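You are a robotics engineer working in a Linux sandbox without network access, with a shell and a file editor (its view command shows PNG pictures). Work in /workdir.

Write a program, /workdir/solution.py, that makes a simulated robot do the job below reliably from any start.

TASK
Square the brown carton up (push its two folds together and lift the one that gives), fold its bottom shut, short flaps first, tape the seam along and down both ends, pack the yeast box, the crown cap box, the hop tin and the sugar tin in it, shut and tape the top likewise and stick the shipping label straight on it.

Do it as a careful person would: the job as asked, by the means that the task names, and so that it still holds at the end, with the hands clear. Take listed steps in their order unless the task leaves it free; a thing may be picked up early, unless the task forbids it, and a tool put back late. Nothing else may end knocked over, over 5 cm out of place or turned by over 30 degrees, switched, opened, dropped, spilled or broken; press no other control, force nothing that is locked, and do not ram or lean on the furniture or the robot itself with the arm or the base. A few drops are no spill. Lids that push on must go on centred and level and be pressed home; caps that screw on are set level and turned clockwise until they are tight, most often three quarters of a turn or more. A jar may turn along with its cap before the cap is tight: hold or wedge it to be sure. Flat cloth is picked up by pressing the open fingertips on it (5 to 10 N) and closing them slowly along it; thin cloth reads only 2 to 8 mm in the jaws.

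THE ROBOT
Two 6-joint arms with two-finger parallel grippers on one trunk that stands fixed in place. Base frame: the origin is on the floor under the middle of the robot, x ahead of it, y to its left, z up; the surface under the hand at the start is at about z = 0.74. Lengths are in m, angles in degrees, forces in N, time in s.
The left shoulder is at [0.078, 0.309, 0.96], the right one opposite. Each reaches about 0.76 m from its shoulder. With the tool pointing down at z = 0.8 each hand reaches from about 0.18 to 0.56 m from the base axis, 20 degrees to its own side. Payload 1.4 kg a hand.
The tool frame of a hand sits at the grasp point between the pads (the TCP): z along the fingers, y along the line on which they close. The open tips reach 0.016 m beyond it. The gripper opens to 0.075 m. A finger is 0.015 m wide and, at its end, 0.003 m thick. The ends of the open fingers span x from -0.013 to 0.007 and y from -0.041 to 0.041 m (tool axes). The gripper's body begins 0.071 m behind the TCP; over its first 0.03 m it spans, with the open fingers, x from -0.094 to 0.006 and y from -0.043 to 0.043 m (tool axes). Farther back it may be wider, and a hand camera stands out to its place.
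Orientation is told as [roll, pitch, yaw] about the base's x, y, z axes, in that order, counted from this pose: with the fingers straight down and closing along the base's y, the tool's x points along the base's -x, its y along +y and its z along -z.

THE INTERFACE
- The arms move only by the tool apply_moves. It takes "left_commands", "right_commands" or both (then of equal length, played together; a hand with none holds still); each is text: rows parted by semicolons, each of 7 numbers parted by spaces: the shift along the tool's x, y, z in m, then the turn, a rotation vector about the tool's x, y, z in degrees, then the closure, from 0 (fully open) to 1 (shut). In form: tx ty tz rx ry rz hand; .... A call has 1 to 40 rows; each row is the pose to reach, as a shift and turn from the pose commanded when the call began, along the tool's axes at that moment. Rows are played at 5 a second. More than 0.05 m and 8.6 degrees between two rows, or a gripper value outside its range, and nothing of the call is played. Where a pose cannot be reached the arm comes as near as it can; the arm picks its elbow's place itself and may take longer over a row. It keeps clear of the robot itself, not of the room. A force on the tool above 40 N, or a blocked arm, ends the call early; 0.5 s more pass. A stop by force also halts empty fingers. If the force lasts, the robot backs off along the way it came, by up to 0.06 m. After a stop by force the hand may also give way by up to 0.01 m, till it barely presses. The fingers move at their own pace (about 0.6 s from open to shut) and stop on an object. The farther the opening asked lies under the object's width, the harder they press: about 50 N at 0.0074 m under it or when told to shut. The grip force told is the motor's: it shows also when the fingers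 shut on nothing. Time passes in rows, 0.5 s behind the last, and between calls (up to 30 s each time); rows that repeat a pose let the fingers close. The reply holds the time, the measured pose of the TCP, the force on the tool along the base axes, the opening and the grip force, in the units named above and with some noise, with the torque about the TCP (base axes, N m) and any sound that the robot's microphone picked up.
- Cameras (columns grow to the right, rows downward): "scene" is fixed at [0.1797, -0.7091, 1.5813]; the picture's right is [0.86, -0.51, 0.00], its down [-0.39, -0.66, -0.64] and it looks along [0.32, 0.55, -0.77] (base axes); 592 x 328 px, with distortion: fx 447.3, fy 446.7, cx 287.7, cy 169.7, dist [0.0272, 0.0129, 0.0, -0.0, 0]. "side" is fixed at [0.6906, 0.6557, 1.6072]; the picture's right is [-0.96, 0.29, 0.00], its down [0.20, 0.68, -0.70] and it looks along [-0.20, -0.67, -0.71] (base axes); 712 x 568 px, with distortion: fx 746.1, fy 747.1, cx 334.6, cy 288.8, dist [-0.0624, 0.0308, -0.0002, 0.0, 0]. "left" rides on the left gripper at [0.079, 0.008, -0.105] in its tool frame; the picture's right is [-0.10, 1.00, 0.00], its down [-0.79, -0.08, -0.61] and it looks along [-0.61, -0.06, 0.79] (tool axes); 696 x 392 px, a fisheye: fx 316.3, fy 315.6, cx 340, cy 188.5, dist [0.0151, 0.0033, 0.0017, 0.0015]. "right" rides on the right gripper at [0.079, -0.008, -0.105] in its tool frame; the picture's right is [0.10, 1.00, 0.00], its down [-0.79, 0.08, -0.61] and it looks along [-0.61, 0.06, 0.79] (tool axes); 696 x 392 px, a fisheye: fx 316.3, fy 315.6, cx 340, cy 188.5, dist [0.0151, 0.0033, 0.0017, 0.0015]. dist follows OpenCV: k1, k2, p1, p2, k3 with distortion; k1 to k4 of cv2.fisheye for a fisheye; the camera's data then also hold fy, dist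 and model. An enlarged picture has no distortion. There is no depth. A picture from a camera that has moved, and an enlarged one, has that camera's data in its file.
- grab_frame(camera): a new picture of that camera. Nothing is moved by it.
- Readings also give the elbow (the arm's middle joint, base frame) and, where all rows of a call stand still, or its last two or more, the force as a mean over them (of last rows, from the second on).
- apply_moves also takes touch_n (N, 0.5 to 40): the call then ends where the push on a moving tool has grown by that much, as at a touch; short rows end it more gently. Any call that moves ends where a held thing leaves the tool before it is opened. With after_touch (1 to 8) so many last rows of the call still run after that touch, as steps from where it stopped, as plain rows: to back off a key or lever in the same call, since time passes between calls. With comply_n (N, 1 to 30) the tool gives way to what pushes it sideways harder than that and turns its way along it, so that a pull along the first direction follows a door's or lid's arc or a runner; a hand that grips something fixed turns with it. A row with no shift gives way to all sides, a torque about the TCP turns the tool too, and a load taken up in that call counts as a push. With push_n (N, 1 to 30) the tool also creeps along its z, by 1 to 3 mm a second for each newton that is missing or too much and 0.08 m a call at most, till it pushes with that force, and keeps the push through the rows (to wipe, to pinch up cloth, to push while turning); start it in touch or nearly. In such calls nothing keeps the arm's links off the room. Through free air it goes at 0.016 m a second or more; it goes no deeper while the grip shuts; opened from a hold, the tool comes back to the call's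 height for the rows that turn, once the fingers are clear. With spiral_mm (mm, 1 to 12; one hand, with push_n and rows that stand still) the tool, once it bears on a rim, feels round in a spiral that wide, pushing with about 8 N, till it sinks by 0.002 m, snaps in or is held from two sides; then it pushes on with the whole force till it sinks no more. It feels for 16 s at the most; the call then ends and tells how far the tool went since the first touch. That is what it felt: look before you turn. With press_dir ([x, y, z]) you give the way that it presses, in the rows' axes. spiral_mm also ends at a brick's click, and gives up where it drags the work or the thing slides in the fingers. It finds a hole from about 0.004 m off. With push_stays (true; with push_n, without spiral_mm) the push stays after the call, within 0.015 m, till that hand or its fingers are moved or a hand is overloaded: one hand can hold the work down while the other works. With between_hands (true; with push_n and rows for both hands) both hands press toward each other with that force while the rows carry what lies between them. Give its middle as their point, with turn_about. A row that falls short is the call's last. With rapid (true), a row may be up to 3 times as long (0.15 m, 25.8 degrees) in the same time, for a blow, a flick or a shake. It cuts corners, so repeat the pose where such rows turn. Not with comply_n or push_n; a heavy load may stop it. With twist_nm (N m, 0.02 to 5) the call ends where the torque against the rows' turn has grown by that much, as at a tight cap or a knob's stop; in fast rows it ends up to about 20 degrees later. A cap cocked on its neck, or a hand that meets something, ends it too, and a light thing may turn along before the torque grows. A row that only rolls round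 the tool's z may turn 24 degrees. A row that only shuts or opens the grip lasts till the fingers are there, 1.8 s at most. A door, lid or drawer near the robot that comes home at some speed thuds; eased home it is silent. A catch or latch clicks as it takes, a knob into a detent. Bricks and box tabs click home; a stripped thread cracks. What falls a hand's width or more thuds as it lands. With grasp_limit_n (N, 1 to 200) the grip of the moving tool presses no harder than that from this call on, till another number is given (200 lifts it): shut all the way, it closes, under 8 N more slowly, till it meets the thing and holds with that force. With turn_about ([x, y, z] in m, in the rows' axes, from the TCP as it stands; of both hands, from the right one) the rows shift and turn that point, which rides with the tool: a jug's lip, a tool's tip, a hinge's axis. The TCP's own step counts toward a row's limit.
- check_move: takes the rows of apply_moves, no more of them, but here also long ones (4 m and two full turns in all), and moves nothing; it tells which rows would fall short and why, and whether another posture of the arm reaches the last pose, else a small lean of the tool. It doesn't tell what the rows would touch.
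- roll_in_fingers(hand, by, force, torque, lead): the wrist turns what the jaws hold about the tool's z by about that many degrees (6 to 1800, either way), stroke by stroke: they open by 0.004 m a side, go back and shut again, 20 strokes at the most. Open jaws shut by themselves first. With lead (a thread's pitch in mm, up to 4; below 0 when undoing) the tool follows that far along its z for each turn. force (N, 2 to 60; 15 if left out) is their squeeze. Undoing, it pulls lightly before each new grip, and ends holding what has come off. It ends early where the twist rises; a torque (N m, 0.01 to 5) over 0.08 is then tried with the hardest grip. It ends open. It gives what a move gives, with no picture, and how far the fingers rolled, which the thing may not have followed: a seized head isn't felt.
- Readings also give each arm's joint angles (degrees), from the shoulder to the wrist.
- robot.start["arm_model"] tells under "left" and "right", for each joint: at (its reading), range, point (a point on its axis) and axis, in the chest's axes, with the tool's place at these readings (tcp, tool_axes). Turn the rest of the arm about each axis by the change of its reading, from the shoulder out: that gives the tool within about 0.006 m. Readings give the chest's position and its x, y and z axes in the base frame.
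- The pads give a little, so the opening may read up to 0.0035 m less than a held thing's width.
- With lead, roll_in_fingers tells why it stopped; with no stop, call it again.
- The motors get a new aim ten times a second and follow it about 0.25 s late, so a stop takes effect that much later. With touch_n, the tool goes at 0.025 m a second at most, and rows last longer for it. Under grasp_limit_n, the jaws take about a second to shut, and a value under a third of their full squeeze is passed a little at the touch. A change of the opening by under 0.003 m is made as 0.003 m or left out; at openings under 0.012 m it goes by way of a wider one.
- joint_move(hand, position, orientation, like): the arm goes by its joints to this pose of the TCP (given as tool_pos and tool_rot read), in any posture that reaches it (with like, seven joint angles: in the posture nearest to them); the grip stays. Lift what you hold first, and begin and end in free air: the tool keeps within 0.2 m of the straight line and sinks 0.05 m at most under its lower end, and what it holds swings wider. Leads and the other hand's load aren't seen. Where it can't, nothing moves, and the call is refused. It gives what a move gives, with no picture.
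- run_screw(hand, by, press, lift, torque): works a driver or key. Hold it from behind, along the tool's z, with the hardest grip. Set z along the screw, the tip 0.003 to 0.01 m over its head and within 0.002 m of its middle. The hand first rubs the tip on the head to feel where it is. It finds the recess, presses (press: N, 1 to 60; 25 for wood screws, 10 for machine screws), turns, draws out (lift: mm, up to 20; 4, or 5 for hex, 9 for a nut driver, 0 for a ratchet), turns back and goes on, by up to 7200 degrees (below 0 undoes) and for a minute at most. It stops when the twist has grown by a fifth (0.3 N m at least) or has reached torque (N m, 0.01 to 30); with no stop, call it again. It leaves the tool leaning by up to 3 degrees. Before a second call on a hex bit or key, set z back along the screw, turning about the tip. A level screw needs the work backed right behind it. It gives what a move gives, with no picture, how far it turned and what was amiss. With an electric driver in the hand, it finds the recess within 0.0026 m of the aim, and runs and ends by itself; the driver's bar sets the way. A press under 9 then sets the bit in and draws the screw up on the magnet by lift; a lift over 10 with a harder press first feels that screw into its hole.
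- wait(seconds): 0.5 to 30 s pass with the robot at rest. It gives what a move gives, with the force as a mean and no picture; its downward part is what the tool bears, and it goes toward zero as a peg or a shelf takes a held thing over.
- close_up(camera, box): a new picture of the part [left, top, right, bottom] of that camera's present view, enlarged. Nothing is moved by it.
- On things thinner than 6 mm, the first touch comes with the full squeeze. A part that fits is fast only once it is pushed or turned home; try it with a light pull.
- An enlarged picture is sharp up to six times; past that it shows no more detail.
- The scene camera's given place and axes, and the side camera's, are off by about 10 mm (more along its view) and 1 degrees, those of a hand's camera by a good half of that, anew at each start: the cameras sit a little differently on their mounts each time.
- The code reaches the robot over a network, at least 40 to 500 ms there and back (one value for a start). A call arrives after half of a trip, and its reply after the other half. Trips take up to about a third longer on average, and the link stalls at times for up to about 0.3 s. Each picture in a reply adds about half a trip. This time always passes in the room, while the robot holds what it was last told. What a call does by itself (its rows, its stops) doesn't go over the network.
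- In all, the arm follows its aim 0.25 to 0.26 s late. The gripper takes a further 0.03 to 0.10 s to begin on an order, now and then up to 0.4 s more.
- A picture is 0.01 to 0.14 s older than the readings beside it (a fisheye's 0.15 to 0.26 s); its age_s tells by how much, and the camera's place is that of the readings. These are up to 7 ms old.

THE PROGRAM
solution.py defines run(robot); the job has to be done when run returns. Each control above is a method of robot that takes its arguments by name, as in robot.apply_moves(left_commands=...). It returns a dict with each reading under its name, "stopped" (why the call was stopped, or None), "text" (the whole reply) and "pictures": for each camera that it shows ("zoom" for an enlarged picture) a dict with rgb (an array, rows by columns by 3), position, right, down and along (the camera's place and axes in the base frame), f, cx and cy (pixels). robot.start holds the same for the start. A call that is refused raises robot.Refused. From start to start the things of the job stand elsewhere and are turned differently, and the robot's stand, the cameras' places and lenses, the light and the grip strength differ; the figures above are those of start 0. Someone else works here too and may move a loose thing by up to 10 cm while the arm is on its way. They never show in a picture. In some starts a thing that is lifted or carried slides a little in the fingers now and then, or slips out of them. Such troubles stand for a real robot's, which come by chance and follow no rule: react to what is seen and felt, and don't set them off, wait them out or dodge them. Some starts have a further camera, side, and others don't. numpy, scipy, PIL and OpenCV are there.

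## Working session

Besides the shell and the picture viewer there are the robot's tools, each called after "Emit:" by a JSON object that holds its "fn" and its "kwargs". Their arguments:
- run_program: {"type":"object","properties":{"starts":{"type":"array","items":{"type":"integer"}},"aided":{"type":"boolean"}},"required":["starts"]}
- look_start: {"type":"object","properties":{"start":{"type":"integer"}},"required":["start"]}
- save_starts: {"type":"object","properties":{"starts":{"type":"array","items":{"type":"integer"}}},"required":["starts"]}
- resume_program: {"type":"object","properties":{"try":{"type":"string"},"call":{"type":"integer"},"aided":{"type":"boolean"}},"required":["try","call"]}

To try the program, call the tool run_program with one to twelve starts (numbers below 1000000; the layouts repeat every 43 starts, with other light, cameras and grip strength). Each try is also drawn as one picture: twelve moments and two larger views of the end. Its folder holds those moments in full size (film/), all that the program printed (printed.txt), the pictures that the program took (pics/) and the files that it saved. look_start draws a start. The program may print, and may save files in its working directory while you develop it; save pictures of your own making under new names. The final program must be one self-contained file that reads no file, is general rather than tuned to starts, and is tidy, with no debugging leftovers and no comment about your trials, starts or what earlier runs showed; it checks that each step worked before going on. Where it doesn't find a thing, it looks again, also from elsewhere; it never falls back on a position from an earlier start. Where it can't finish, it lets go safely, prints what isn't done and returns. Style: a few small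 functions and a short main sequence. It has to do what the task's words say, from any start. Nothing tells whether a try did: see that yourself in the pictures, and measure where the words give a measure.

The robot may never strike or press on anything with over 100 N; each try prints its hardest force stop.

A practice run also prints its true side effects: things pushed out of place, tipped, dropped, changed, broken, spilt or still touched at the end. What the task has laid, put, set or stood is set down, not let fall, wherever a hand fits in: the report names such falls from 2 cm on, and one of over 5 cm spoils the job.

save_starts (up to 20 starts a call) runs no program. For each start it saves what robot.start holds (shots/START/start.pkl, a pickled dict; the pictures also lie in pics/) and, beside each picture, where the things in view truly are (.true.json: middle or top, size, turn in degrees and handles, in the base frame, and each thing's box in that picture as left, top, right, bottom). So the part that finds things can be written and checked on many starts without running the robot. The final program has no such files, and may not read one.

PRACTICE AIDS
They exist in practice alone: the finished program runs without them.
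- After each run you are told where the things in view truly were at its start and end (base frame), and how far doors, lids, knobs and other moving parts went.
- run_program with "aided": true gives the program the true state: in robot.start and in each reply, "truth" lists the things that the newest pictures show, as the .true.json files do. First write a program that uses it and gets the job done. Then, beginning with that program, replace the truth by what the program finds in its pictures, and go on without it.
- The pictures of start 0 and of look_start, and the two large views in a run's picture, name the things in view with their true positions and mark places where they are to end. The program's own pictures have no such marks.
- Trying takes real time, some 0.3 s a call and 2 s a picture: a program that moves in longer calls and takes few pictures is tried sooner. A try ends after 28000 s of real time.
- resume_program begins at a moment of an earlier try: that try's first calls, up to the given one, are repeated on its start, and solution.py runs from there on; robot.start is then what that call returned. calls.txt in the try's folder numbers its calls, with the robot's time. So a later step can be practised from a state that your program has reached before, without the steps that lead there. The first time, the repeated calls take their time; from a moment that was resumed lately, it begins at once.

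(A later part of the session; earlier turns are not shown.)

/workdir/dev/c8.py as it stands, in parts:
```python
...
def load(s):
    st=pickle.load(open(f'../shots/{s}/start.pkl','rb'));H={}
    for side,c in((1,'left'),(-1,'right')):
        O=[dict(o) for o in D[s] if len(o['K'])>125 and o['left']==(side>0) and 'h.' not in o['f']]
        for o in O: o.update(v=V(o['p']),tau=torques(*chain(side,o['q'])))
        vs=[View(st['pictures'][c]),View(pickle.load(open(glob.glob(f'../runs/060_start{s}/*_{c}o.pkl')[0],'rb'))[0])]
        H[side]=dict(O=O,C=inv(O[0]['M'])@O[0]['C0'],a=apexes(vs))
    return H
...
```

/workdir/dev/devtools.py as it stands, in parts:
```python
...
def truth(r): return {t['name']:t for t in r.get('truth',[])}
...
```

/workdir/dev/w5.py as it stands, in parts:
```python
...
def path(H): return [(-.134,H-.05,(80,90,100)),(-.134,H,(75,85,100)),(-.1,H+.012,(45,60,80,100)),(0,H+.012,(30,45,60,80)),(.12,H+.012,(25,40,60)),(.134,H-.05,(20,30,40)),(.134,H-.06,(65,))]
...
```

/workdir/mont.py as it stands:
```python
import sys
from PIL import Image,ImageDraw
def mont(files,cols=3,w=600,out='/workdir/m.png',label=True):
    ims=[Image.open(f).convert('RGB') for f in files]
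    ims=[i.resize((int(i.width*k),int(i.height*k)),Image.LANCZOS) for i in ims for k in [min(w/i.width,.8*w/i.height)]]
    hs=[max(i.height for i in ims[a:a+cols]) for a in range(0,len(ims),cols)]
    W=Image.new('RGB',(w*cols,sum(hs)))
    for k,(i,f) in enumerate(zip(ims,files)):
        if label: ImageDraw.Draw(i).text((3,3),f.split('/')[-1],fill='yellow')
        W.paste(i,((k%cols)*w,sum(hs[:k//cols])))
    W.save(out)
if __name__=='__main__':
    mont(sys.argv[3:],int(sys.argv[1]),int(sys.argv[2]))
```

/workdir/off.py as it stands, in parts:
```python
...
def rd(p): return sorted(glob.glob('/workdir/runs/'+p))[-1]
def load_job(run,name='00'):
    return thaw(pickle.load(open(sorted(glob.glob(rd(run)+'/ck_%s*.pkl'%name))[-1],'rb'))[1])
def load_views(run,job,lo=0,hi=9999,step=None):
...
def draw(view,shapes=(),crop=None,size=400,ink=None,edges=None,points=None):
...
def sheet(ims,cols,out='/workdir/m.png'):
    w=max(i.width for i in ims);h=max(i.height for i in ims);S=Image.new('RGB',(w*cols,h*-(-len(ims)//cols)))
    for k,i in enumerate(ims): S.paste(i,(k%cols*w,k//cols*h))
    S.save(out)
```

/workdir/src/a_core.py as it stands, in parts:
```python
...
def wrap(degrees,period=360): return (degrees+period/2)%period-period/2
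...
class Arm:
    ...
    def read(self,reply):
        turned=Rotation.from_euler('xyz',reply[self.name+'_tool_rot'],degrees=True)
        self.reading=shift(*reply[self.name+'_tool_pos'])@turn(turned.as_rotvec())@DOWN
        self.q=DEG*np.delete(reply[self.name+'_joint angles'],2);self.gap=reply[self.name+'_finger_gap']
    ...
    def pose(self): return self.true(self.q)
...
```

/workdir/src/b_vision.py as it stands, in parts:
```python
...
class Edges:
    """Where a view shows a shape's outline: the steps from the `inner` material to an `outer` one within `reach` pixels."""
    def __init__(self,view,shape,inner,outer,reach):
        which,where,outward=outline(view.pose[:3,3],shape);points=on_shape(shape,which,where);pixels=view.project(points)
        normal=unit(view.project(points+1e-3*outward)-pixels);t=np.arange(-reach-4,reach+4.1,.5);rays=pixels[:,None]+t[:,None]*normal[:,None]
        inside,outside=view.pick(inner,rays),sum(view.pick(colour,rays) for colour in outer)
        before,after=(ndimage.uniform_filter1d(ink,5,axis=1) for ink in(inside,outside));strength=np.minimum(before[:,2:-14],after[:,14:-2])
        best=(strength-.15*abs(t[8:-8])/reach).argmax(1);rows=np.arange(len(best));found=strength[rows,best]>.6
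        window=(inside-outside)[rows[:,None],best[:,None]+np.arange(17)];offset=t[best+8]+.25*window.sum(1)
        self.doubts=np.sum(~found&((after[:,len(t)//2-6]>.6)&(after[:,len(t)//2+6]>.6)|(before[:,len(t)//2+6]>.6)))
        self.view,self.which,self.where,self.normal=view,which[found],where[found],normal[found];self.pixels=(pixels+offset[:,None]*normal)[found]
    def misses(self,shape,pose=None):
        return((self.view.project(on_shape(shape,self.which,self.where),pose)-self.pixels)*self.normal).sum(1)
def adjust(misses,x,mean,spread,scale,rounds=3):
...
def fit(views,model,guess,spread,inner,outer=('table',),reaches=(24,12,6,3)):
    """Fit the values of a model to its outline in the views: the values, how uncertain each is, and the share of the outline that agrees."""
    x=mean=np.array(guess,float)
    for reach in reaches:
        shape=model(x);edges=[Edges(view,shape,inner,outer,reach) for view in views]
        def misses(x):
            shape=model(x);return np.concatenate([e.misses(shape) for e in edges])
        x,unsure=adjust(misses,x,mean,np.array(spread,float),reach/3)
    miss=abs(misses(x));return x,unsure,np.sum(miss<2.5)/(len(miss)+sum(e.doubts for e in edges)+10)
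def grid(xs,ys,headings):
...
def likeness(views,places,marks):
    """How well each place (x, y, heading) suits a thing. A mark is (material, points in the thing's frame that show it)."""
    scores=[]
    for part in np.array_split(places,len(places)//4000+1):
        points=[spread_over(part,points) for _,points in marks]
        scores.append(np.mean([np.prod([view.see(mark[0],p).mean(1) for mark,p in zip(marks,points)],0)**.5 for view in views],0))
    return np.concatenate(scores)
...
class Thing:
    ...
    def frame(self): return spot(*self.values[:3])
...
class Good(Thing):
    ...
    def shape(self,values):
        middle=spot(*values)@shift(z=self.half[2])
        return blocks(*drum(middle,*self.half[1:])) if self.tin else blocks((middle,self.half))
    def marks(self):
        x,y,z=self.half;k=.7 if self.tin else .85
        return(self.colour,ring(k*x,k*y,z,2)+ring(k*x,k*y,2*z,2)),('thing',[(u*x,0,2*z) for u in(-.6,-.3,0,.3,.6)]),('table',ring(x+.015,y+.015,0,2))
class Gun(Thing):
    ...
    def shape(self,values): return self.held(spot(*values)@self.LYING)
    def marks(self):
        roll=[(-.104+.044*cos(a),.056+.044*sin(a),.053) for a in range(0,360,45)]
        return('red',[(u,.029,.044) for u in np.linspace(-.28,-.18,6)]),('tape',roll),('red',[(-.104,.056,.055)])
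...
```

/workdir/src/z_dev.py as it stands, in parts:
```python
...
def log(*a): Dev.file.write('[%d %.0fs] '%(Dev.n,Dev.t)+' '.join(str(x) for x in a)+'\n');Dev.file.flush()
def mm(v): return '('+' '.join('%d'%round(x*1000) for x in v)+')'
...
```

Emit:
{"fn": "run_program", "kwargs": {"starts": [3,28,42,36,12], "aided": true}}

```text
start 3: the program ran to its end; ended at 45 s after 41 calls; force stops 0; side effects: none; picture: runs/063_start3/film.png
truly, at the start (base frame, m): brown carton middle [0.33, 0.075, 0.742], turned -90.0 degrees; yeast box middle [0.226, 0.296, 0.755], turned 98.0 degrees; brown carton inside top [0.285, 0.075, 0.828], turned -90.0 degrees; crown cap box middle [0.295, 0.454, 0.76], turned -67.0 degrees; hop tin middle [0.445, 0.276, 0.76], turned 141.0 degrees; sugar tin middle [0.546, 0.201, 0.759], turned -51.0 degrees; shipping label middle [0.515, -0.28, 0.815], turned -90.0 degrees; brown carton back bottom flap middle [0.236, -0.095, 0.752], turned to 0.0 degrees (shut 90.0, open 0.0); brown carton back wall middle [0.33, -0.095, 0.752], turned to 178.0 degrees (shut 90.0, open 0.0); brown carton right bottom flap middle [0.24, -0.13, 0.745], turned to -0.0 degrees (shut 90.0, open 0.0); brown carton front bottom flap middle [0.236, 0.075, 0.742], turned to 0.0 degrees (shut 90.0, open 0.0); brown carton right wall middle [0.33, -0.13, 0.745], turned to 2.0 degrees (shut 90.0, open 0.0); brown carton left bottom flap middle [0.24, 0.11, 0.749], turned to 0.0 degrees (shut 90.0, open 0.0); brown carton left wall middle [0.33, 0.11, 0.749], turned to 2.0 degrees (shut 90.0, open 0.0); brown carton back top flap middle [0.424, -0.095, 0.752], turned to 0.0 degrees (shut 90.0, open 0.0); brown carton right top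 flap middle [0.42, -0.13, 0.745], turned to -0.0 degrees (shut 90.0, open 0.0)
truly, at the end (base frame, m): brown carton middle [0.33, 0.075, 0.742], turned -90.0 degrees; yeast box middle [0.383, 0.537, 0.755], turned 179.0 degrees; brown carton inside top [0.285, 0.075, 0.828], turned -90.0 degrees; crown cap box middle [0.295, 0.454, 0.76], turned -67.0 degrees; hop tin middle [0.445, 0.276, 0.76], turned 141.0 degrees; sugar tin middle [0.546, 0.201, 0.759], turned -51.0 degrees; shipping label middle [0.515, -0.28, 0.815], turned -90.0 degrees; red tape gun middle [0.349, -0.398, 0.769], turned 5.0 degrees; brown carton right wall middle [0.33, -0.13, 0.745], turned to 2.0 degrees (shut 90.0, open 0.0); brown carton right bottom flap middle [0.24, -0.13, 0.745], turned to -0.0 degrees (shut 90.0, open 0.0); brown carton back wall middle [0.33, -0.095, 0.752], turned to 178.0 degrees (shut 90.0, open 0.0); brown carton back bottom flap middle [0.236, -0.095, 0.752], turned to 0.0 degrees (shut 90.0, open 0.0); brown carton right top flap middle [0.42, -0.13, 0.745], turned to -0.0 degrees (shut 90.0, open 0.0); brown carton back top flap middle [0.424, -0.095, 0.752], turned to 0.0 degrees (shut 90.0, open 0.0); label feeder middle [0.541, -0.28, 0.777], turned -90.0 degrees; brown carton left top flap middle [0.42, 0.11, 0.749], turned to 0.0 degrees (shut 90.0, open 0.0)
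truly, parts that move: brown carton back bottom flap turns from 90 (shut) to 0 (open) degrees: 0 at the start, 0 to 0 on the way, 0 at the end; brown carton back wall turns from 90 (shut) to 0 (open) degrees: 178 at the start, 178 to 178 on the way, 178 at the end; brown carton right bottom flap turns from 90 (shut) to 0 (open) degrees: -0 at the start, -0 to -0 on the way, -0 at the end; brown carton front bottom flap turns from 90 (shut) to 0 (open) degrees: 0 at the start, 0 to 0 on the way, 0 at the end; brown carton right wall turns from 90 (shut) to 0 (open) degrees: 2 at the start, 2 to 2 on the way, 2 at the end; brown carton left bottom flap turns from 90 (shut) to 0 (open) degrees: 0 at the start, 0 to 0 on the way, 0 at the end; brown carton left wall turns from 90 (shut) to 0 (open) degrees: 2 at the start, 2 to 2 on the way, 2 at the end; brown carton back top flap turns from 90 (shut) to 0 (open) degrees: 0 at the start, 0 to 0 on the way, 0 at the end

start 28: the program ran to its end; ended at 97 s after 69 calls; force stops 0; side effects: none; picture: runs/063_start28/film.png
truly, at the start (base frame, m): brown carton middle [0.497, -0.087, 0.742], turned -100.0 degrees; yeast box middle [0.725, 0.022, 0.755], turned -97.0 degrees; brown carton inside top [0.453, -0.079, 0.828], turned -100.0 degrees; crown cap box middle [0.435, 0.313, 0.76], turned 45.0 degrees; hop tin middle [0.461, 0.122, 0.76], turned -89.0 degrees; sugar tin middle [0.575, 0.268, 0.759], turned 26.0 degrees; shipping label middle [0.671, -0.38, 0.815], turned -112.0 degrees; brown carton left bottom flap middle [0.415, -0.037, 0.749], turned to 0.0 degrees (shut 90.0, open 0.0); brown carton back bottom flap middle [0.374, -0.238, 0.752], turned to 0.0 degrees (shut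 90.0, open 0.0); brown carton front bottom flap middle [0.405, -0.071, 0.742], turned to 0.0 degrees (shut 90.0, open 0.0); brown carton right bottom flap middle [0.372, -0.273, 0.745], turned to -0.0 degrees (shut 90.0, open 0.0); brown carton left wall middle [0.504, -0.053, 0.749], turned to 2.0 degrees (shut 90.0, open 0.0); brown carton back wall middle [0.467, -0.255, 0.752], turned to 178.0 degrees (shut 90.0, open 0.0); brown carton right wall middle [0.46, -0.289, 0.745], turned to 2.0 degrees (shut 90.0, open 0.0); brown carton back top flap middle [0.559, -0.272, 0.752], turned to 0.0 degrees (shut 90.0, open 0.0); brown carton left top flap middle [0.592, -0.069, 0.749], turned to 0.0 degrees (shut 90.0, open 0.0)
truly, at the end (base frame, m): brown carton middle [0.497, -0.087, 0.742], turned -100.0 degrees; yeast box middle [0.725, 0.022, 0.755], turned -97.0 degrees; brown carton inside top [0.453, -0.079, 0.828], turned -100.0 degrees; crown cap box middle [0.384, 0.371, 0.76], turned 0.0 degrees; hop tin middle [0.486, 0.374, 0.76], turned -88.0 degrees; sugar tin middle [0.364, 0.283, 0.759], turned 26.0 degrees; shipping label middle [0.671, -0.38, 0.815], turned -112.0 degrees; brown carton left top flap middle [0.592, -0.069, 0.749], turned to 0.0 degrees (shut 90.0, open 0.0); leaflet middle [0.898, -0.009, 0.873], turned -90.0 degrees; brown carton front top flap middle [0.59, -0.104, 0.742], turned to 0.0 degrees (shut 90.0, open 0.0); brown carton left wall middle [0.504, -0.053, 0.749], turned to 2.0 degrees (shut 90.0, open 0.0); brown carton left bottom flap middle [0.415, -0.037, 0.749], turned to 0.0 degrees (shut 90.0, open 0.0); brown carton front bottom flap middle [0.405, -0.071, 0.742], turned to 0.0 degrees (shut 90.0, open 0.0);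 brown carton back bottom flap middle [0.374, -0.238, 0.752], turned to 0.0 degrees (shut 90.0, open 0.0); brown carton right bottom flap middle [0.372, -0.273, 0.745], turned to -0.0 degrees (shut 90.0, open 0.0); brown carton back top flap middle [0.559, -0.272, 0.752], turned to 0.0 degrees (shut 90.0, open 0.0)
truly, parts that move: brown carton left bottom flap turns from 90 (shut) to 0 (open) degrees: 0 at the start, 0 to 0 on the way, 0 at the end; brown carton back bottom flap turns from 90 (shut) to 0 (open) degrees: 0 at the start, 0 to 0 on the way, 0 at the end; brown carton front bottom flap turns from 90 (shut) to 0 (open) degrees: 0 at the start, 0 to 0 on the way, 0 at the end; brown carton right bottom flap turns from 90 (shut) to 0 (open) degrees: -0 at the start, -0 to -0 on the way, -0 at the end; brown carton left wall turns from 90 (shut) to 0 (open) degrees: 2 at the start, 2 to 2 on the way, 2 at the end; brown carton back wall turns from 90 (shut) to 0 (open) degrees: 178 at the start, 178 to 178 on the way, 178 at the end; brown carton right wall turns from 90 (shut) to 0 (open) degrees: 2 at the start, 2 to 2 on the way, 2 at the end; brown carton back top flap turns from 90 (shut) to 0 (open) degrees: 0 at the start, 0 to 0 on the way, 0 at the end

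start 42: the program ran to its end; ended at 85 s after 60 calls; force stops 0; side effects: none; picture: runs/063_start42/film.png
truly, at the start (base frame, m): brown carton middle [0.382, -0.098, 0.742], turned -97.0 degrees; yeast box middle [0.434, 0.106, 0.755], turned 161.0 degrees; brown carton inside top [0.338, -0.092, 0.828], turned -97.0 degrees; crown cap box middle [0.314, 0.169, 0.76], turned -39.0 degrees; hop tin middle [0.61, -0.149, 0.76], turned -78.0 degrees; sugar tin middle [0.556, 0.09, 0.759], turned 133.0 degrees; shipping label middle [0.69, -0.413, 0.815], turned -69.0 degrees; brown carton back wall middle [0.363, -0.266, 0.752], turned to 178.0 degrees (shut 90.0, open 0.0); brown carton back bottom flap middle [0.27, -0.256, 0.752], turned to 0.0 degrees (shut 90.0, open 0.0); brown carton left wall middle [0.386, -0.063, 0.749], turned to 2.0 degrees (shut 90.0, open 0.0); brown carton front bottom flap middle [0.289, -0.087, 0.742], turned to 0.0 degrees (shut 90.0, open 0.0); brown carton right wall middle [0.359, -0.301, 0.745], turned to 2.0 degrees (shut 90.0, open 0.0); brown carton back top flap middle [0.456, -0.277, 0.752], turned to 0.0 degrees (shut 90.0, open 0.0); brown carton left bottom flap middle [0.297, -0.052, 0.749], turned to 0.0 degrees (shut 90.0, open 0.0); brown carton right bottom flap middle [0.269, -0.291, 0.745], turned to -0.0 degrees (shut 90.0, open 0.0); brown carton front top flap middle [0.475, -0.108, 0.742], turned to 0.0 degrees (shut 90.0, open 0.0)
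truly, at the end (base frame, m): brown carton middle [0.382, -0.098, 0.742], turned -97.0 degrees; yeast box middle [0.418, 0.328, 0.755], turned 179.0 degrees; brown carton inside top [0.338, -0.092, 0.828], turned -97.0 degrees; crown cap box middle [0.297, 0.328, 0.76], turned 0.0 degrees; hop tin middle [0.61, -0.149, 0.76], turned -78.0 degrees; sugar tin middle [0.547, 0.092, 0.759], turned 131.0 degrees; shipping label middle [0.69, -0.413, 0.815], turned -69.0 degrees; brown carton left top flap middle [0.476, -0.073, 0.749], turned to 0.0 degrees (shut 90.0, open 0.0); brown carton left wall middle [0.386, -0.063, 0.749], turned to 2.0 degrees (shut 90.0, open 0.0); brown carton front top flap middle [0.475, -0.108, 0.742], turned to 0.0 degrees (shut 90.0, open 0.0); brown carton left bottom flap middle [0.297, -0.052, 0.749], turned to 0.0 degrees (shut 90.0, open 0.0); brown carton front bottom flap middle [0.289, -0.087, 0.742], turned to 0.0 degrees (shut 90.0, open 0.0); brown carton back bottom flap middle [0.27, -0.256, 0.752], turned to 0.0 degrees (shut 90.0, open 0.0); brown carton back wall middle [0.363, -0.266, 0.752], turned to 178.0 degrees (shut 90.0, open 0.0); brown carton right bottom flap middle [0.269, -0.291, 0.745], turned to -0.0 degrees (shut 90.0, open 0.0); brown carton right wall middle [0.359, -0.301, 0.745], turned to 2.0 degrees (shut 90.0, open 0.0)
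truly, parts that move: brown carton back wall turns from 90 (shut) to 0 (open) degrees: 178 at the start, 178 to 178 on the way, 178 at the end; brown carton back bottom flap turns from 90 (shut) to 0 (open) degrees: 0 at the start, 0 to 0 on the way, 0 at the end; brown carton left wall turns from 90 (shut) to 0 (open) degrees: 2 at the start, 2 to 2 on the way, 2 at the end; brown carton front bottom flap turns from 90 (shut) to 0 (open) degrees: 0 at the start, 0 to 0 on the way, 0 at the end; brown carton right wall turns from 90 (shut) to 0 (open) degrees: 2 at the start, 2 to 2 on the way, 2 at the end; brown carton back top flap turns from 90 (shut) to 0 (open) degrees: 0 at the start, 0 to 0 on the way, 0 at the end; brown carton left bottom flap turns from 90 (shut) to 0 (open) degrees: 0 at the start, 0 to 0 on the way, 0 at the end; brown carton right bottom flap turns from 90 (shut) to 0 (open) degrees: -0 at the start, -0 to -0 on the way, -0 at the end

start 36: the program ran to its end; ended at 80 s after 70 calls; force stops 0; side effects: none; picture: runs/063_start36/film.png
truly, at the start (base frame, m): brown carton middle [0.389, -0.219, 0.742], turned -84.0 degrees; yeast box middle [0.342, 0.071, 0.755], turned 82.0 degrees; brown carton inside top [0.345, -0.224, 0.828], turned -84.0 degrees; crown cap box middle [0.504, -0.005, 0.76], turned 68.0 degrees; hop tin middle [0.629, -0.077, 0.76], turned 76.0 degrees; sugar tin middle [0.487, 0.22, 0.759], turned 14.0 degrees; shipping label middle [0.615, -0.48, 0.815], turned -90.0 degrees; brown carton left wall middle [0.385, -0.184, 0.749], turned to 2.0 degrees (shut 90.0, open 0.0); brown carton front bottom flap middle [0.296, -0.23, 0.742], turned to 0.0 degrees (shut 90.0, open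 0.0); brown carton left bottom flap middle [0.296, -0.194, 0.749], turned to 0.0 degrees (shut 90.0, open 0.0); brown carton back wall middle [0.408, -0.388, 0.752], turned to 178.0 degrees (shut 90.0, open 0.0); brown carton back bottom flap middle [0.314, -0.398, 0.752], turned to 0.0 degrees (shut 90.0, open 0.0); brown carton front top flap middle [0.482, -0.209, 0.742], turned to 0.0 degrees (shut 90.0, open 0.0); brown carton left top flap middle [0.474, -0.175, 0.749], turned to 0.0 degrees (shut 90.0, open 0.0); brown carton right wall middle [0.411, -0.423, 0.745], turned to 2.0 degrees (shut 90.0, open 0.0); brown carton back top flap middle [0.501, -0.378, 0.752], turned to 0.0 degrees (shut 90.0, open 0.0)
truly, at the end (base frame, m): brown carton middle [0.389, -0.219, 0.742], turned -84.0 degrees; yeast box middle [0.28, 0.324, 0.755], turned 90.0 degrees; brown carton inside top [0.345, -0.224, 0.828], turned -84.0 degrees; crown cap box middle [0.388, 0.341, 0.76], turned 0.0 degrees; hop tin middle [0.629, -0.077, 0.76], turned 76.0 degrees; sugar tin middle [0.487, 0.22, 0.759], turned 14.0 degrees; shipping label middle [0.615, -0.48, 0.815], turned -90.0 degrees; leaflet middle [0.799, -0.09, 0.873], turned -90.0 degrees; brown carton left top flap middle [0.474, -0.175, 0.749], turned to 0.0 degrees (shut 90.0, open 0.0); brown carton front top flap middle [0.482, -0.209, 0.742], turned to 0.0 degrees (shut 90.0, open 0.0); brown carton left wall middle [0.385, -0.184, 0.749], turned to 2.0 degrees (shut 90.0, open 0.0); brown carton left bottom flap middle [0.296, -0.194, 0.749], turned to 0.0 degrees (shut 90.0, open 0.0); brown carton front bottom flap middle [0.296, -0.23, 0.742], turned to 0.0 degrees (shut 90.0, open 0.0); brown carton back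 top flap middle [0.501, -0.378, 0.752], turned to 0.0 degrees (shut 90.0, open 0.0); brown carton back bottom flap middle [0.314, -0.398, 0.752], turned to 0.0 degrees (shut 90.0, open 0.0); brown carton back wall middle [0.408, -0.388, 0.752], turned to 178.0 degrees (shut 90.0, open 0.0)
truly, parts that move: brown carton left wall turns from 90 (shut) to 0 (open) degrees: 2 at the start, 2 to 2 on the way, 2 at the end; brown carton front bottom flap turns from 90 (shut) to 0 (open) degrees: 0 at the start, 0 to 0 on the way, 0 at the end; brown carton left bottom flap turns from 90 (shut) to 0 (open) degrees: 0 at the start, 0 to 0 on the way, 0 at the end; brown carton back wall turns from 90 (shut) to 0 (open) degrees: 178 at the start, 178 to 178 on the way, 178 at the end; brown carton back bottom flap turns from 90 (shut) to 0 (open) degrees: 0 at the start, 0 to 0 on the way, 0 at the end; brown carton front top flap turns from 90 (shut) to 0 (open) degrees: 0 at the start, 0 to 0 on the way, 0 at the end; brown carton left top flap turns from 90 (shut) to 0 (open) degrees: 0 at the start, 0 to 0 on the way, 0 at the end; brown carton right wall turns from 90 (shut) to 0 (open) degrees: 2 at the start, 2 to 2 on the way, 2 at the end

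start 12: the program ran to its end; ended at 165 s after 94 calls; force stops 0; side effects: none; picture: runs/063_start12/film.png
truly, at the start (base frame, m): brown carton middle [0.48, 0.075, 0.742], turned -90.0 degrees; yeast box middle [0.378, 0.305, 0.755], turned -171.0 degrees; brown carton inside top [0.435, 0.075, 0.828], turned -90.0 degrees; crown cap box middle [0.385, 0.469, 0.76], turned -155.0 degrees; hop tin middle [0.682, 0.282, 0.76], turned -85.0 degrees; sugar tin middle [0.568, 0.294, 0.759], turned 86.0 degrees; shipping label middle [0.665, -0.28, 0.815], turned -90.0 degrees; brown carton back bottom flap middle [0.386, -0.095, 0.752], turned to 0.0 degrees (shut 90.0, open 0.0); brown carton right bottom flap middle [0.39, -0.13, 0.745], turned to -0.0 degrees (shut 90.0, open 0.0); brown carton front bottom flap middle [0.386, 0.075, 0.742], turned to 0.0 degrees (shut 90.0, open 0.0); brown carton left bottom flap middle [0.39, 0.11, 0.749], turned to 0.0 degrees (shut 90.0, open 0.0); brown carton back wall middle [0.48, -0.095, 0.752], turned to 178.0 degrees (shut 90.0, open 0.0); brown carton left wall middle [0.48, 0.11, 0.749], turned to 2.0 degrees (shut 90.0, open 0.0); brown carton right wall middle [0.48, -0.13, 0.745], turned to 2.0 degrees (shut 90.0, open 0.0); brown carton back top flap middle [0.574, -0.095, 0.752], turned to 0.0 degrees (shut 90.0, open 0.0); brown carton left top flap middle [0.57, 0.11, 0.749], turned to 0.0 degrees (shut 90.0, open 0.0)
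truly, at the end (base frame, m): brown carton middle [0.285, 0.01, 0.876], turned -87.0 degrees; yeast box middle [0.378, 0.305, 0.755], turned -171.0 degrees; brown carton inside top [0.372, 0.014, 0.921], turned -87.0 degrees; crown cap box middle [0.385, 0.469, 0.76], turned -155.0 degrees; hop tin middle [0.471, 0.529, 0.76], turned -84.0 degrees; sugar tin middle [0.568, 0.294, 0.759], turned 86.0 degrees; shipping label middle [0.665, -0.28, 0.815], turned -90.0 degrees; brown carton left bottom flap middle [0.366, 0.128, 0.966], turned to -1.3 degrees (shut 90.0, open 0.0); brown carton right bottom flap middle [0.377, -0.116, 0.966], turned to -0.1 degrees (shut 90.0, open 0.0); brown carton left wall middle [0.366, 0.127, 0.876], turned to 84.2 degrees (shut 90.0, open 0.0); brown carton right wall middle [0.377, -0.116, 0.876], turned to 84.2 degrees (shut 90.0, open 0.0); brown carton front bottom flap middle [0.284, 0.01, 0.97], turned to -1.0 degrees (shut 90.0, open 0.0); brown carton left top flap middle [0.366, 0.127, 0.787], turned to 0.0 degrees (shut 90.0, open 0.0); brown carton back bottom flap middle [0.457, 0.001, 0.97], turned to 1.3 degrees (shut 90.0, open 0.0); brown carton right top flap middle [0.377, -0.117, 0.787], turned to -1.4 degrees (shut 90.0, open 0.0); brown carton back wall middle [0.458, 0.001, 0.876], turned to 95.8 degrees (shut 90.0, open 0.0)
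truly, parts that move: brown carton back bottom flap turns from 90 (shut) to 0 (open) degrees: 0 at the start, -1.6 to 2.7 on the way, 1.3 at the end; brown carton right bottom flap turns from 90 (shut) to 0 (open) degrees: -0 at the start, -7.8 to 5.8 on the way, -0.1 at the end; brown carton front bottom flap turns from 90 (shut) to 0 (open) degrees: 0 at the start, -1.8 to 1.2 on the way, -1 at the end; brown carton left bottom flap turns from 90 (shut) to 0 (open) degrees: 0 at the start, -5.2 to 1.1 on the way, -1.3 at the end; brown carton back wall turns from 90 (shut) to 0 (open) degrees: 178 at the start, 61 to 178 on the way, 95.8 at the end; brown carton left wall turns from 90 (shut) to 0 (open) degrees: 2 at the start, 1.9 to 119 on the way, 84.2 at the end; brown carton right wall turns from 90 (shut) to 0 (open) degrees: 2 at the start, 2 to 119 on the way, 84.2 at the end; brown carton back top flap turns from 90 (shut) to 0 (open) degrees: 0 at the start, -1.1 to 1.5 on the way, -1.1 at the end
```

```bash
cd /workdir && cat > lg.sh <<'E'
#!/bin/bash
# lg.sh RUNGLOB [from-step-regex] [p] : log without plays (p: with plays)
for d in $(ls -d /workdir/runs/$1); do echo "== $d"; sed -n "/${2:-STEP 1}/,\$p" $d/log.txt | sed -E 's/ q\([^)]*\)//g; s/  */ /g' | if [ -z "$3" ]; then grep -vE '\] play|\] cpu|CHECKP' | sed -E 's/ [0-9]+s\]/]/; s/ find / /; s/ moved / mv/' | cut -c1-300; else cut -c1-300; fi; done
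E
./lg.sh '063_*'
```

```text
== /workdir/runs/063_start12
[27] STEP 1 clear_bench
[28] grip hop tin (15, -45, 0)
[32] hop tin [0.75] (685 280) (0) mv(-3 2) ERR (2 0) 85 
[40] hop tin [0.58, 0.58, 0.2, 0.04, 0.14, 0.18, 0.05] (471 526) (0) mv(-4 1) ERR (-1 -1) 84 
[42] snap s042_clear_bench_end bw178 lw2 rw2
[42] STEP 2 square_up
[46] carton [0.73] (481 -12) (0 2 0 0 0 0) mv(0 1) ERR (0 1) -0 
[51] carton [0.8] (428 20) (0 2 0 0 0 0) mv(8 -5) ERR (-1 1) -1 
[55] carton [0.82] (428 20) (0 2 0 0 0 0) mv(0 0) ERR (-1 1) -1 
[59] carton [0.7, 0.7, 0.17, 0.09, 0.08, 0.14, 0.7] (427 19) (0 2 0 0 0 0) mv(-1 -1) ERR (-1 0) -1 
[70] carton [0.65, 0.4, 0.64, 0.47, 0.58, 0.6, 0.53] (365 0) (90 180 0 1 -2 -1) mv(-2 10) ERR (0 -2) -0 bw178 lw2 rw2
[92] carton [0.81] (372 5) (92 96 2 3 -1 1) mv(-2 5) ERR (0 2) -1 bw96 lw84 rw84
[94] snap s094_square_up_end bw96 lw84 rw84
[94] DONE
== /workdir/runs/063_start28
[27] STEP 1 clear_bench
[28] grip crown cap box (0, 0, 0)
[32] crown cap box [0.79] (442 314) (45) mv(0 0) ERR (-2 1) 0 
[40] crown cap box [0.62, 0.14, 0.16, 0.1, 0.14, 0.52, 0.11] (390 373) (0) mv(0 -2) ERR (-2 2) 0 
[40] grip hop tin (0, 0, 0)
[44] hop tin [0.82] (469 122) (0) mv(0 0) ERR (-1 0) 89 
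[52] hop tin [0.74] (494 373) (0) mv(-1 -2) ERR (-1 -1) 88 
[52] grip sugar tin (105, 0, 0)
[56] sugar tin [0.91] (583 267) (0) mv(0 -2) ERR (0 -1) -26 
[64] sugar tin [0.5, 0.49, 0.23, 0.5, 0.09, 0.14, 0.03] (370 283) (0) mv(-5 -2) ERR (-2 -1) -26 
[64] grip yeast box None
[68] yeast box [0.45, 0.45, 0.14, 0.11, 0.1, 0.23, 0.28] False mvFalse 
[68] TROUBLE the yeast box was not found again
[68] GAVE UP clear_bench
[69] snap s069_clear_bench_gaveup lw2
== /workdir/runs/063_start3
[27] STEP 1 clear_bench
[28] grip yeast box (0, 0, -10)
[32] yeast box [0.71] (232 299) (-81) mv(1 1) ERR (-1 1) 1 
[40] yeast box [0.42, 0.42, 0.17, 0.16, 0.31, 0.25, 0.15] False mvFalse 
[40] TROUBLE the yeast box was not found again
[40] GAVE UP clear_bench
[41] snap s041_clear_bench_gaveup bw178 rw2
== /workdir/runs/063_start36
[40] STEP 1 clear_bench
[41] grip yeast box (180, 0, 0)
[45] yeast box [0.79] (340 73) (81) mv(1 -3) ERR (0 0) -1 
[53] yeast box [0.67, 0.42, 0.59, 0.25, 0.19, 0.4, 0.13] (280 328) (90) mv(0 -2) ERR (2 2) 0 
[53] grip crown cap box (0, 15, 0)
[57] crown cap box [0.72] (503 -6) (68) mv(1 -5) ERR (0 -3) -0 
[65] crown cap box [0.45, 0.45, 0.34, 0.09, 0.31, 0.16, 0.27] (385 346) (0) mv(0 1) ERR (-1 3) 0 
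[65] grip hop tin (330, -45, 0)
[69] hop tin [0.44, 0.44, 0.43, 0.34, 0.25, 0.05, 0.07] False mvFalse 
[69] TROUBLE the hop tin was not found again
[69] GAVE UP clear_bench
[70] snap s070_clear_bench_gaveup bw178 lw2
== /workdir/runs/063_start42
[27] STEP 1 clear_bench
[28] grip crown cap box (0, 0, 0)
[32] crown cap box [0.91] (313 166) (-39) mv(1 0) ERR (0 1) -0 
[40] crown cap box [0.59, 0.43, 0.38, 0.18, 0.36, 0.13, 0.14] (295 325) (0) mv(0 0) ERR (-1 1) 0 
[40] grip yeast box (0, 0, 0)
[44] yeast box [0.68, 0.68, 0.3, 0.37, 0.29, 0.32, 0.25] (432 103) (-18) mv(1 -1) ERR (0 0) 1 
[52] yeast box [0.74] (415 326) (-1) mv(0 1) ERR (-2 2) 0 
[52] grip sugar tin (90, 15, 0)
[56] sugar tin [0.87] (552 83) (0) mv(-3 -3) ERR (-3 -3) 47 
[59] TROUBLE stopped in row 5 (left hand): the held thing left the tool; the commanded pose is now the measured one
[59] GAVE UP clear_bench
[60] snap s060_clear_bench_gaveup bw178 lw2 rw2
```

```bash
cd /workdir && ./lg.sh '063_start42' '^.52 ' p | cut -c1-260; cat > /tmp/t2.py <<'E'
import sys;sys.path.insert(0,'/workdir')
from off import *
ims=[]
for run,n,name in(('063_start28',68,'yeast box'),('063_start3',40,'yeast box'),('063_start36',69,'hop tin'),('063_start36',65,'crown cap box')):
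    job=load_job(run);V=load_views(run,job,n-2,n);g=[g for g in job.goods if g.name==name][0];g.values=pickle.load(open(rd(run)+'/f%03d.pkl'%n,'rb'))[2]
    for v in V:
        e=Edges(v,g.shape(g.values),'thing',('table',),6);print(run,v.n,len(e.which),e.doubts,np.sum(abs(e.misses(g.shape(g.values)))<2.5))
        ims.append(draw(v,[],(g.frame[:3,3]+(0,0,.015),.09),330,None,e))
sheet(ims,3)
E
python3 /tmp/t2.py
```

```text
== /workdir/runs/063_start42
[52 70s] find yeast box [0.74] (415 326) (-1) moved (0 1) ERR (-2 2) 0 
[52 70s] grip sugar tin (90, 15, 0)
[53 76s] play 16 L (557 88 847) e(2 1 4) 1deg F(1 0 1) g75.0
[56 76s] find sugar tin [0.87] (552 83) (0) moved (-3 -3) ERR (-3 -3) 47 
[57 79s] play 5 L (553 87 776) e(1 2 3) 0deg F(-2 0 1) g75.0
[58 82s] play 6 {'grasp_limit_n': 20} L (552 85 774) e(0 1 1) 0deg F(-1 0 0) g49.3
[59 85s] play 11 L (465 132 821) e(0 0 0) 0deg F(7 -2 -1) g31.9 stopped in row 5 (left hand): the held thing left the tool; the commanded pose is now the measured one
[59 85s] TROUBLE stopped in row 5 (left hand): the held thing left the tool; the commanded pose is now the measured one
[59 85s] cpu 1
[59 85s] GAVE UP clear_bench
[60 85s] snap s060_clear_bench_gaveup bw178 lw2 rw2
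063_start28 66 32 7 17
063_start28 67 50 3 22
063_start28 68 21 13 17
063_start3 38 35 19 15
063_start3 39 1 14 1
063_start3 40 30 16 24
063_start36 67 30 12 7
063_start36 68 36 7 32
063_start36 69 18 19 12
063_start36 63 33 21 33
063_start36 64 15 24 13
063_start36 65 0 0 0
```

View /workdir/m.png

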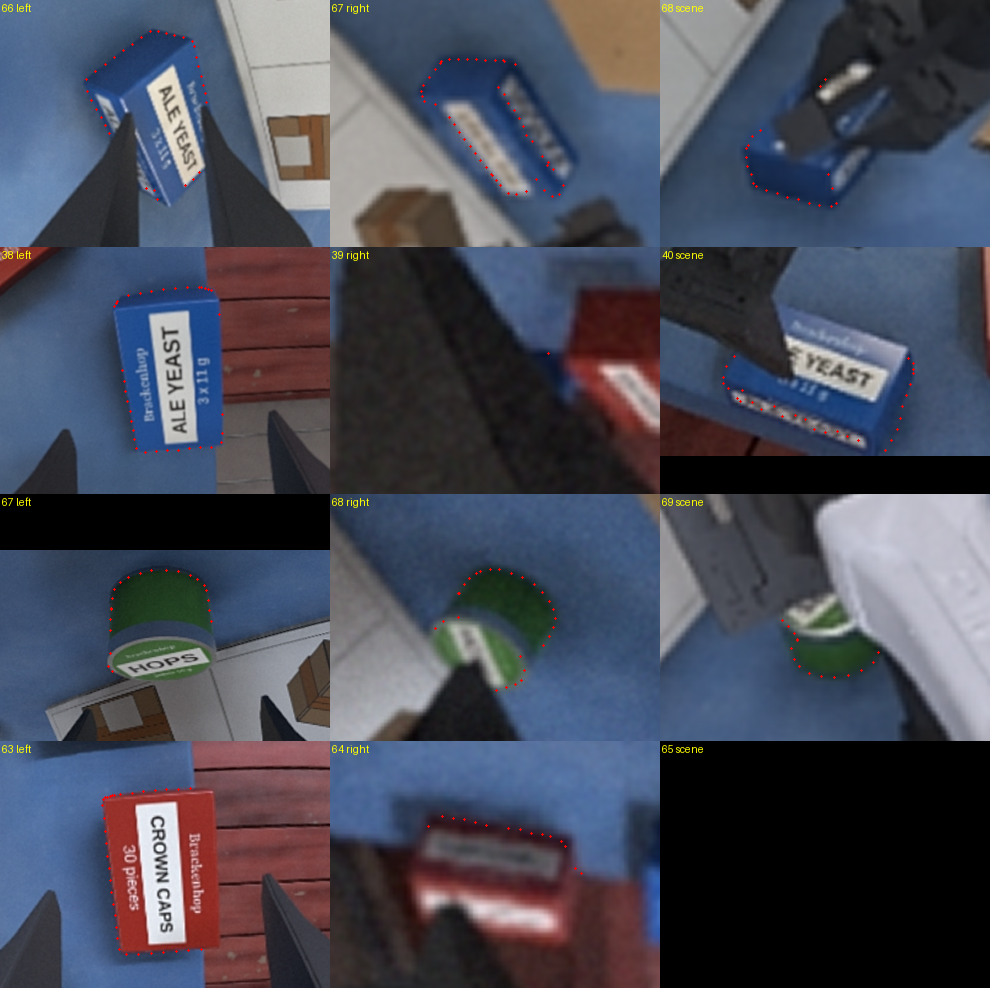

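```bash
cd /workdir && python3 - <<'E'
s=open('src/b_vision.py').read()
s=s.replace("""self.pixels=(pixels+offset[:,None]*normal)[found]
""","""self.pixels=(pixels+offset[:,None]*normal)[found]
        self.slack=2+.0012*view.focal[0]/np.linalg.norm(points[found]-view.pose[:3,3],axis=1)
""")
s=s.replace("""    miss=abs(misses(x));return x,unsure,np.sum(miss<2.5)/(len(miss)+sum(e.doubts for e in edges)+10)""","""    close=abs(misses(x))<np.concatenate([e.slack for e in edges])
    return x,unsure,close.sum()/(len(close)+sum(e.doubts for e in edges)+8)""")
open('src/b_vision.py','w').write(s)
E
cat > /tmp/t2.py <<'E'
import sys;sys.path.insert(0,'/workdir')
from off import *
for run in('063_start28','063_start3','063_start36','063_start42','063_start12'):
    job=load_job(run);print(run,np.array(job.table));gauge=pickle.load(open(glob.glob(rd(run)+'/ck_00*')[0],'rb'))[4]
    for f in sorted(glob.glob(rd(run)+'/f*.pkl')):
        n=int(f[-7:-4]);name,was,now,*_=pickle.load(open(f,'rb'));g=[g for g in job.goods if g.name==name]
        if not g: continue
        g=g[0];V=load_views(run,job,n-2,n);t={k:x for v in V for k,x in v.truth.items()}[name];o=[]
        for W in(V[:1],V):
            x,u,a=fit(W,g.shape,was,g.spread,g.inner,g.outer,g.reaches)
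            o+=['| %.2f %.2f u%.1f'%(a,likeness(W,x[None,:3],g.marks())[0],u[:2].max()*1000),mm(x[:2]-t['centre'][:2]-gauge),'' if g.tin else '%.0f'%wrap(x[2]-t['yaw'],180)]
        print(' ',n,name[:5],*o)
E
python3 /tmp/t2.py
```

```text
063_start28 [0.34  0.815 0.41 ]
  32 crown | 0.87 0.83 u0.4 (-2 1) 0 | 0.83 0.64 u0.3 (-2 1) 0
  40 crown | 0.87 0.43 u0.4 (-2 2) 0 | 0.70 0.30 u0.4 (-2 2) 0
  44 hop t | 0.78 0.65 u0.6 (-1 0)  | 0.88 0.61 u0.5 (-1 0) 
  52 hop t | 0.81 0.48 u0.7 (-1 -1)  | 0.83 0.43 u0.6 (-1 -1) 
  56 sugar | 0.84 0.49 u0.4 (0 -2)  | 0.95 0.34 u0.5 (0 -1) 
  64 sugar | 0.47 0.31 u0.5 (-2 -1)  | 0.51 0.23 u0.5 (-2 -1) 
  68 yeast | 0.55 0.39 u0.7 (-1 2) 3 | 0.46 0.35 u0.8 (-2 2) 2
063_start3 [0.15 0.61 0.57]
  32 yeast | 0.84 0.82 u0.4 (0 1) 1 | 0.73 0.72 u0.4 (-1 1) 1
  40 yeast | 0.60 0.63 u0.5 (-4 1) -0 | 0.43 0.33 u0.4 (-4 1) -0
063_start36 [0.24 0.71 0.38]
  45 yeast | 0.87 0.75 u0.4 (0 0) -1 | 0.80 0.69 u0.4 (0 0) -1
  53 yeast | 0.87 0.54 u0.4 (2 2) 0 | 0.68 0.36 u0.4 (2 2) 0
  57 crown | 0.84 0.58 u0.3 (0 -3) -0 | 0.73 0.46 u0.3 (0 -3) -0
  65 crown | 0.53 0.57 u0.3 (-1 3) 0 | 0.46 0.39 u0.3 (-1 3) 0
  69 hop t | 0.61 0.59 u0.5 (3 -4)  | 0.47 0.44 u0.5 (3 -3) 
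063_start42 [0.24 0.69 0.36]
  32 crown | 0.87 0.75 u0.3 (0 1) -0 | 0.93 0.46 u0.3 (0 1) -0
  40 crown | 0.84 0.62 u0.4 (0 1) -0 | 0.62 0.43 u0.4 (-1 1) 0
  44 yeast | 0.78 0.75 u0.5 (0 0) 1 | 0.74 0.71 u0.4 (0 0) 1
  52 yeast | 0.87 0.68 u0.4 (-2 2) 0 | 0.74 0.53 u0.4 (-2 2) 0
  56 sugar | 0.86 0.66 u0.4 (-3 -3)  | 0.88 0.51 u0.4 (-3 -3) 
063_start12 [0.29 0.76 0.56]
  32 hop t | 0.41 0.14 u1.7 (1 0)  | 0.78 0.39 u1.0 (2 0) 
  40 hop t | 0.52 0.21 u1.1 (-2 -1)  | 0.58 0.22 u1.0 (-1 -1) 
```

```bash
cd /workdir && ls runs | tail -30 | tr '\n' ' '; ls runs/054*/ runs/056*/ | tr '\n' ' '; python3 mont.py 3 440 $(ls runs/054*/s*right*.png runs/056*/s*left*.png runs/054*/s*left*.png | head -6)
```

```text
050_start12 051_start12 052_start12 053_start12 054_start12 055_start12 056_start12 057_start12 058_start12 059_start12 060_start13 060_start2 060_start3 060_start32 061_start0 061_start12 061_start28 061_start35 061_start36 061_start7 062_start12 062_start28 062_start3 062_start31 062_start36 063_start12 063_start28 063_start3 063_start36 063_start42 runs/054_start12/: calls.txt ck_c.pkl ck_t0.pkl ck_t1.pkl film film.png log.txt pics printed.txt s01_side.pkl s01_side.png s02_side.pkl s02_side.png s03_left.pkl s03_left.png s04_left.pkl s04_left.png s05_right.pkl s05_right.png s06_side.pkl s06_side.png s07_side.pkl s07_side.png s08_left.pkl s08_left.png s09_side.pkl s09_side.png s10_side.pkl s10_side.png s11_side.pkl s11_side.png s12_side.pkl s12_side.png s13_side.pkl s13_side.png s14_left.pkl s14_left.png s15_side.pkl s15_side.png solution.py  runs/056_start12/: calls.txt ck_a.pkl ck_b.pkl film film.png log.txt pics printed.txt s01_left.pkl s01_left.png s02_right.pkl s02_right.png solution.py 
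```

View /workdir/m.png

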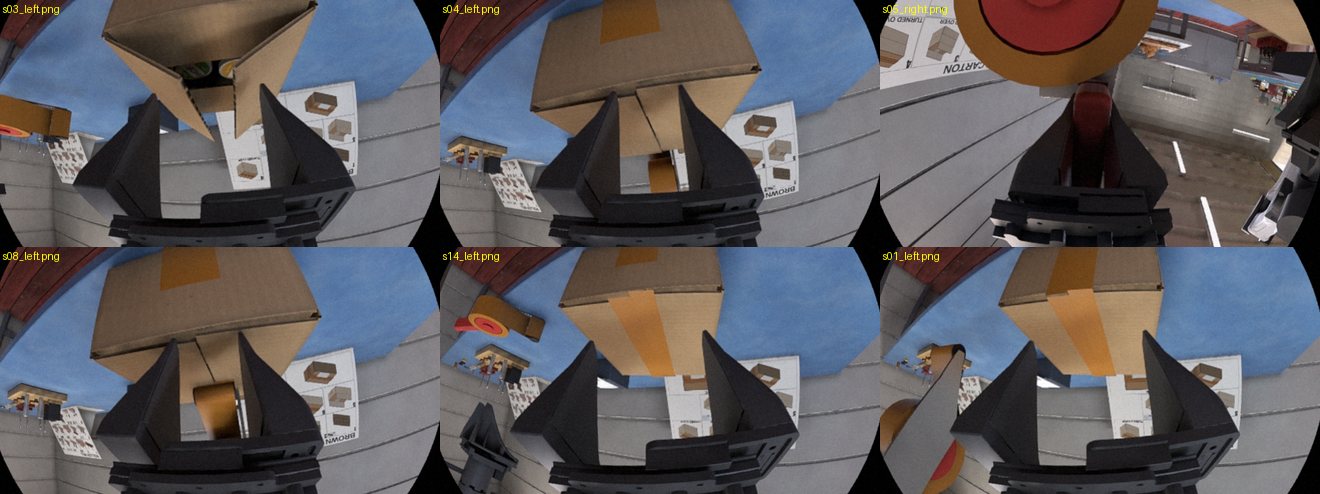

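```bash
cd /workdir && grep -vE '\] play' runs/056_start12/log.txt | sed -E 's/ +/ /g; s/\[ /[/g' | cut -c1-170 | head -60; grep -E 'heard' runs/056_start12/log.txt | grep play | sed -E 's/ +/ /g' | cut -c1-60,200-330 | head -5
```

```text
[400 787s] RESUMED [0.1 0. 0.1] 0.0417 [-0.3 -0.1 0.2] 0.0219
[401 787s] box [0.435 0.021 0.74 ] 165.0
[402 787s] roller -137 5 56 phi 85 axis [0.01 0. ] true -141 5 51 box 2 -86 -15.0 L 112 -10 102 F 0 0 -3
[405 790s] roller -136 3 43 phi 84 axis [0.02 0. ] true -141 5 37 box 2 -86 -15.0 L 112 -10 102 F -3 -2 -3
[407 792s] roller -134 2 46 phi 85 axis [0.01 0. ] true -140 4 42 box 2 -86 -15.0 L 112 -11 102 F 2 2 -3
[409 794s] roller -133 1 47 phi 85 axis [0.01 0. ] true -139 4 43 box 2 -86 -15.0 L 112 -11 102 F -3 0 -3
[411 795s] roller -132 2 49 phi 85 axis [-0. 0.01] true -139 5 44 box 2 -86 -15.0 L 112 -11 102 F -5 -1 -5 heard: rip
[413 797s] roller -131 2 49 phi 85 axis [-0. 0.01] true -139 5 45 box 2 -86 -15.0 L 112 -11 102 F -7 -1 -4
[415 799s] roller -130 1 52 phi 86 axis [-0.01 0.01] true -138 4 48 box 2 -86 -15.0 L 112 -11 102 F -7 -1 -5
[417 801s] roller -128 2 57 phi 86 axis [-0.01 0.01] true -137 5 54 box 2 -86 -15.0 L 112 -10 102 F -5 0 -5 heard: snap, rip
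[419 802s] roller -128 2 61 phi 86 axis [-0.01 0.01] true -137 5 56 box 2 -86 -15.0 L 112 -10 102 F -8 0 -6
[421 804s] roller -128 2 72 phi 86 axis [-0.01 0.01] true -138 5 68 box 2 -86 -15.0 L 112 -10 102 F -6 0 -5 heard: rip
[423 806s] roller -127 1 83 phi 86 axis [-0.01 0.01] true -137 4 79 box 2 -86 -15.0 L 112 -10 102 F -5 1 -7
[425 808s] roller -128 1 92 phi 86 axis [-0.01 0.02] true -137 4 88 box 2 -86 -15.0 L 112 -10 102 F -6 0 -6 heard: rip
[427 810s] roller -138 3 119 phi 81 axis [0.01 0.01] true -143 4 114 box 2 -86 -15.0 L 112 -10 102 F -1 0 -4
[429 812s] roller -128 -2 117 phi 78 axis [0.01 -0.02] true -133 -1 112 box 2 -86 -15.0 L 112 -10 102 F -2 0 -2
[431 814s] roller -128 4 114 phi 78 axis [0.02 0. ] true -134 6 110 box 2 -86 -15.0 L 112 -10 102 F -1 0 -4
[433 816s] roller -127 6 113 phi 77 axis [0.04 0.01] true -133 8 110 box 2 -86 -15.0 L 112 -10 102 F -8 -3 -1
[435 818s] roller -126 8 114 phi 76 axis [0.05 0. ] true -134 10 110 box 2 -86 -15.0 L 112 -11 102 F -8 -2 -1
[437 820s] roller -126 9 114 phi 74 axis [0.07 0. ] true -133 11 111 box 2 -86 -15.0 L 112 -11 102 F -7 -1 -1
[439 822s] roller -125 10 115 phi 73 axis [0.08 0. ] true -133 13 112 box 2 -86 -15.0 L 112 -11 102 F -8 -1 0
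[441 824s] roller -76 -3 120 phi 77 axis [0.02 -0.02] true -83 -1 118 box 2 -86 -15.0 L 112 -11 102 F -4 -1 3 heard: rip
[445 830s] roller -73 -3 119 phi 78 axis [0.01 -0.02] true -80 -1 118 box 2 -86 -15.0 L 2 -73 103 F -1 0 3
[447 836s] roller 111 0 118 phi 40 axis [-0. -0.] true 105 3 114 box 2 -86 -15.0 L 2 -73 103 F -1 0 3 heard: rip, rip, rip, rip
[448 838s] CHECKPOINT a
[450 841s] roller 151 0 89 phi 35 axis [-0.01 0.01] true 149 3 82 box 2 -86 -15.0 L 2 -73 103 F 0 0 -2
[452 843s] roller 141 -8 84 phi 36 axis [-0.05 0.01] true 140 -5 77 box 2 -86 -15.0 L 2 -73 103 F 3 0 -4 heard: rip
[454 845s] roller 141 1 84 phi 35 axis [-0.01 0.01] true 139 2 77 box 2 -86 -15.0 L 2 -73 102 F 0 0 -2
[456 846s] roller 140 0 78 phi 35 axis [-0.01 0.01] true 139 2 72 box 2 -86 -15.0 L 2 -73 102 F 3 0 -2
[458 848s] roller 140 1 71 phi 35 axis [-0. 0.01] true 139 2 65 box 2 -86 -15.0 L 3 -73 103 F 5 0 0
[460 850s] roller 139 1 64 phi 35 axis [0. 0.] true 139 2 57 box 2 -86 -15.0 L 4 -73 102 F 8 0 0 heard: rip
[462 852s] roller 139 1 46 phi 35 axis [0. 0.] true 139 1 40 box 2 -86 -15.0 L 4 -73 103 F 7 0 0 heard: snap, rip
[464 854s] roller 138 8 39 phi 44 axis [0. 0.03] true 138 10 33 box 2 -86 -15.0 L 4 -73 103 F 7 0 -6 heard: rip
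[466 857s] roller 137 2 45 phi 50 axis [-0.02 0.02] true 136 4 39 box 2 -86 -15.0 L 4 -73 103 F 8 0 -5 heard: snap
[468 860s] roller 140 -9 56 phi 58 axis [-0.03 -0.02] true 140 -7 49 box 2 -86 -15.0 L 4 -73 102 F 9 0 -3
[470 863s] roller 182 3 139 phi 55 axis [-0.01 0.01] true 178 6 133 box 2 -86 -15.0 L 2 -73 103 F 0 -1 -5
[472 865s] roller 100 162 163 phi 56 axis [0. 0.] true 98 165 157 box 2 -86 -15.0 L 2 -73 103 F 0 -1 -3
[475 868s] s01_left btf 90.1; bw 92.3; fbf 90.0; ftf 90.4; ltf 95.6; lw 87.7; rtf 96.3; rw 87.7
[482 891s] CHECKPOINT b
[482 891s] 4.953274921293797 [0.649 -0.127 0.982]
[484 896s] s02_right btf 90.1; bw 92.3; fbf 90.0; ftf 90.4; ltf 95.6; lw 87.7; rtf 96.3; rw 87.7
[410 795s] play 3 r [ 0.577 -0.013 0.979] err [ 20. -16. -18
[416 801s] play 4 r [ 0.575 -0.011 0.987] err [ 50. -24. -7.
[420 804s] play 3 r [ 0.576 -0.011 1.002] err [ 51. -24. -14
[424 808s] play 3 r [ 0.576 -0.011 1.022] err [ 51. -23. -15
[440 824s] play 4 r [0.498 0.009 1.05 ] err [20. 0. 36.] 10.
```

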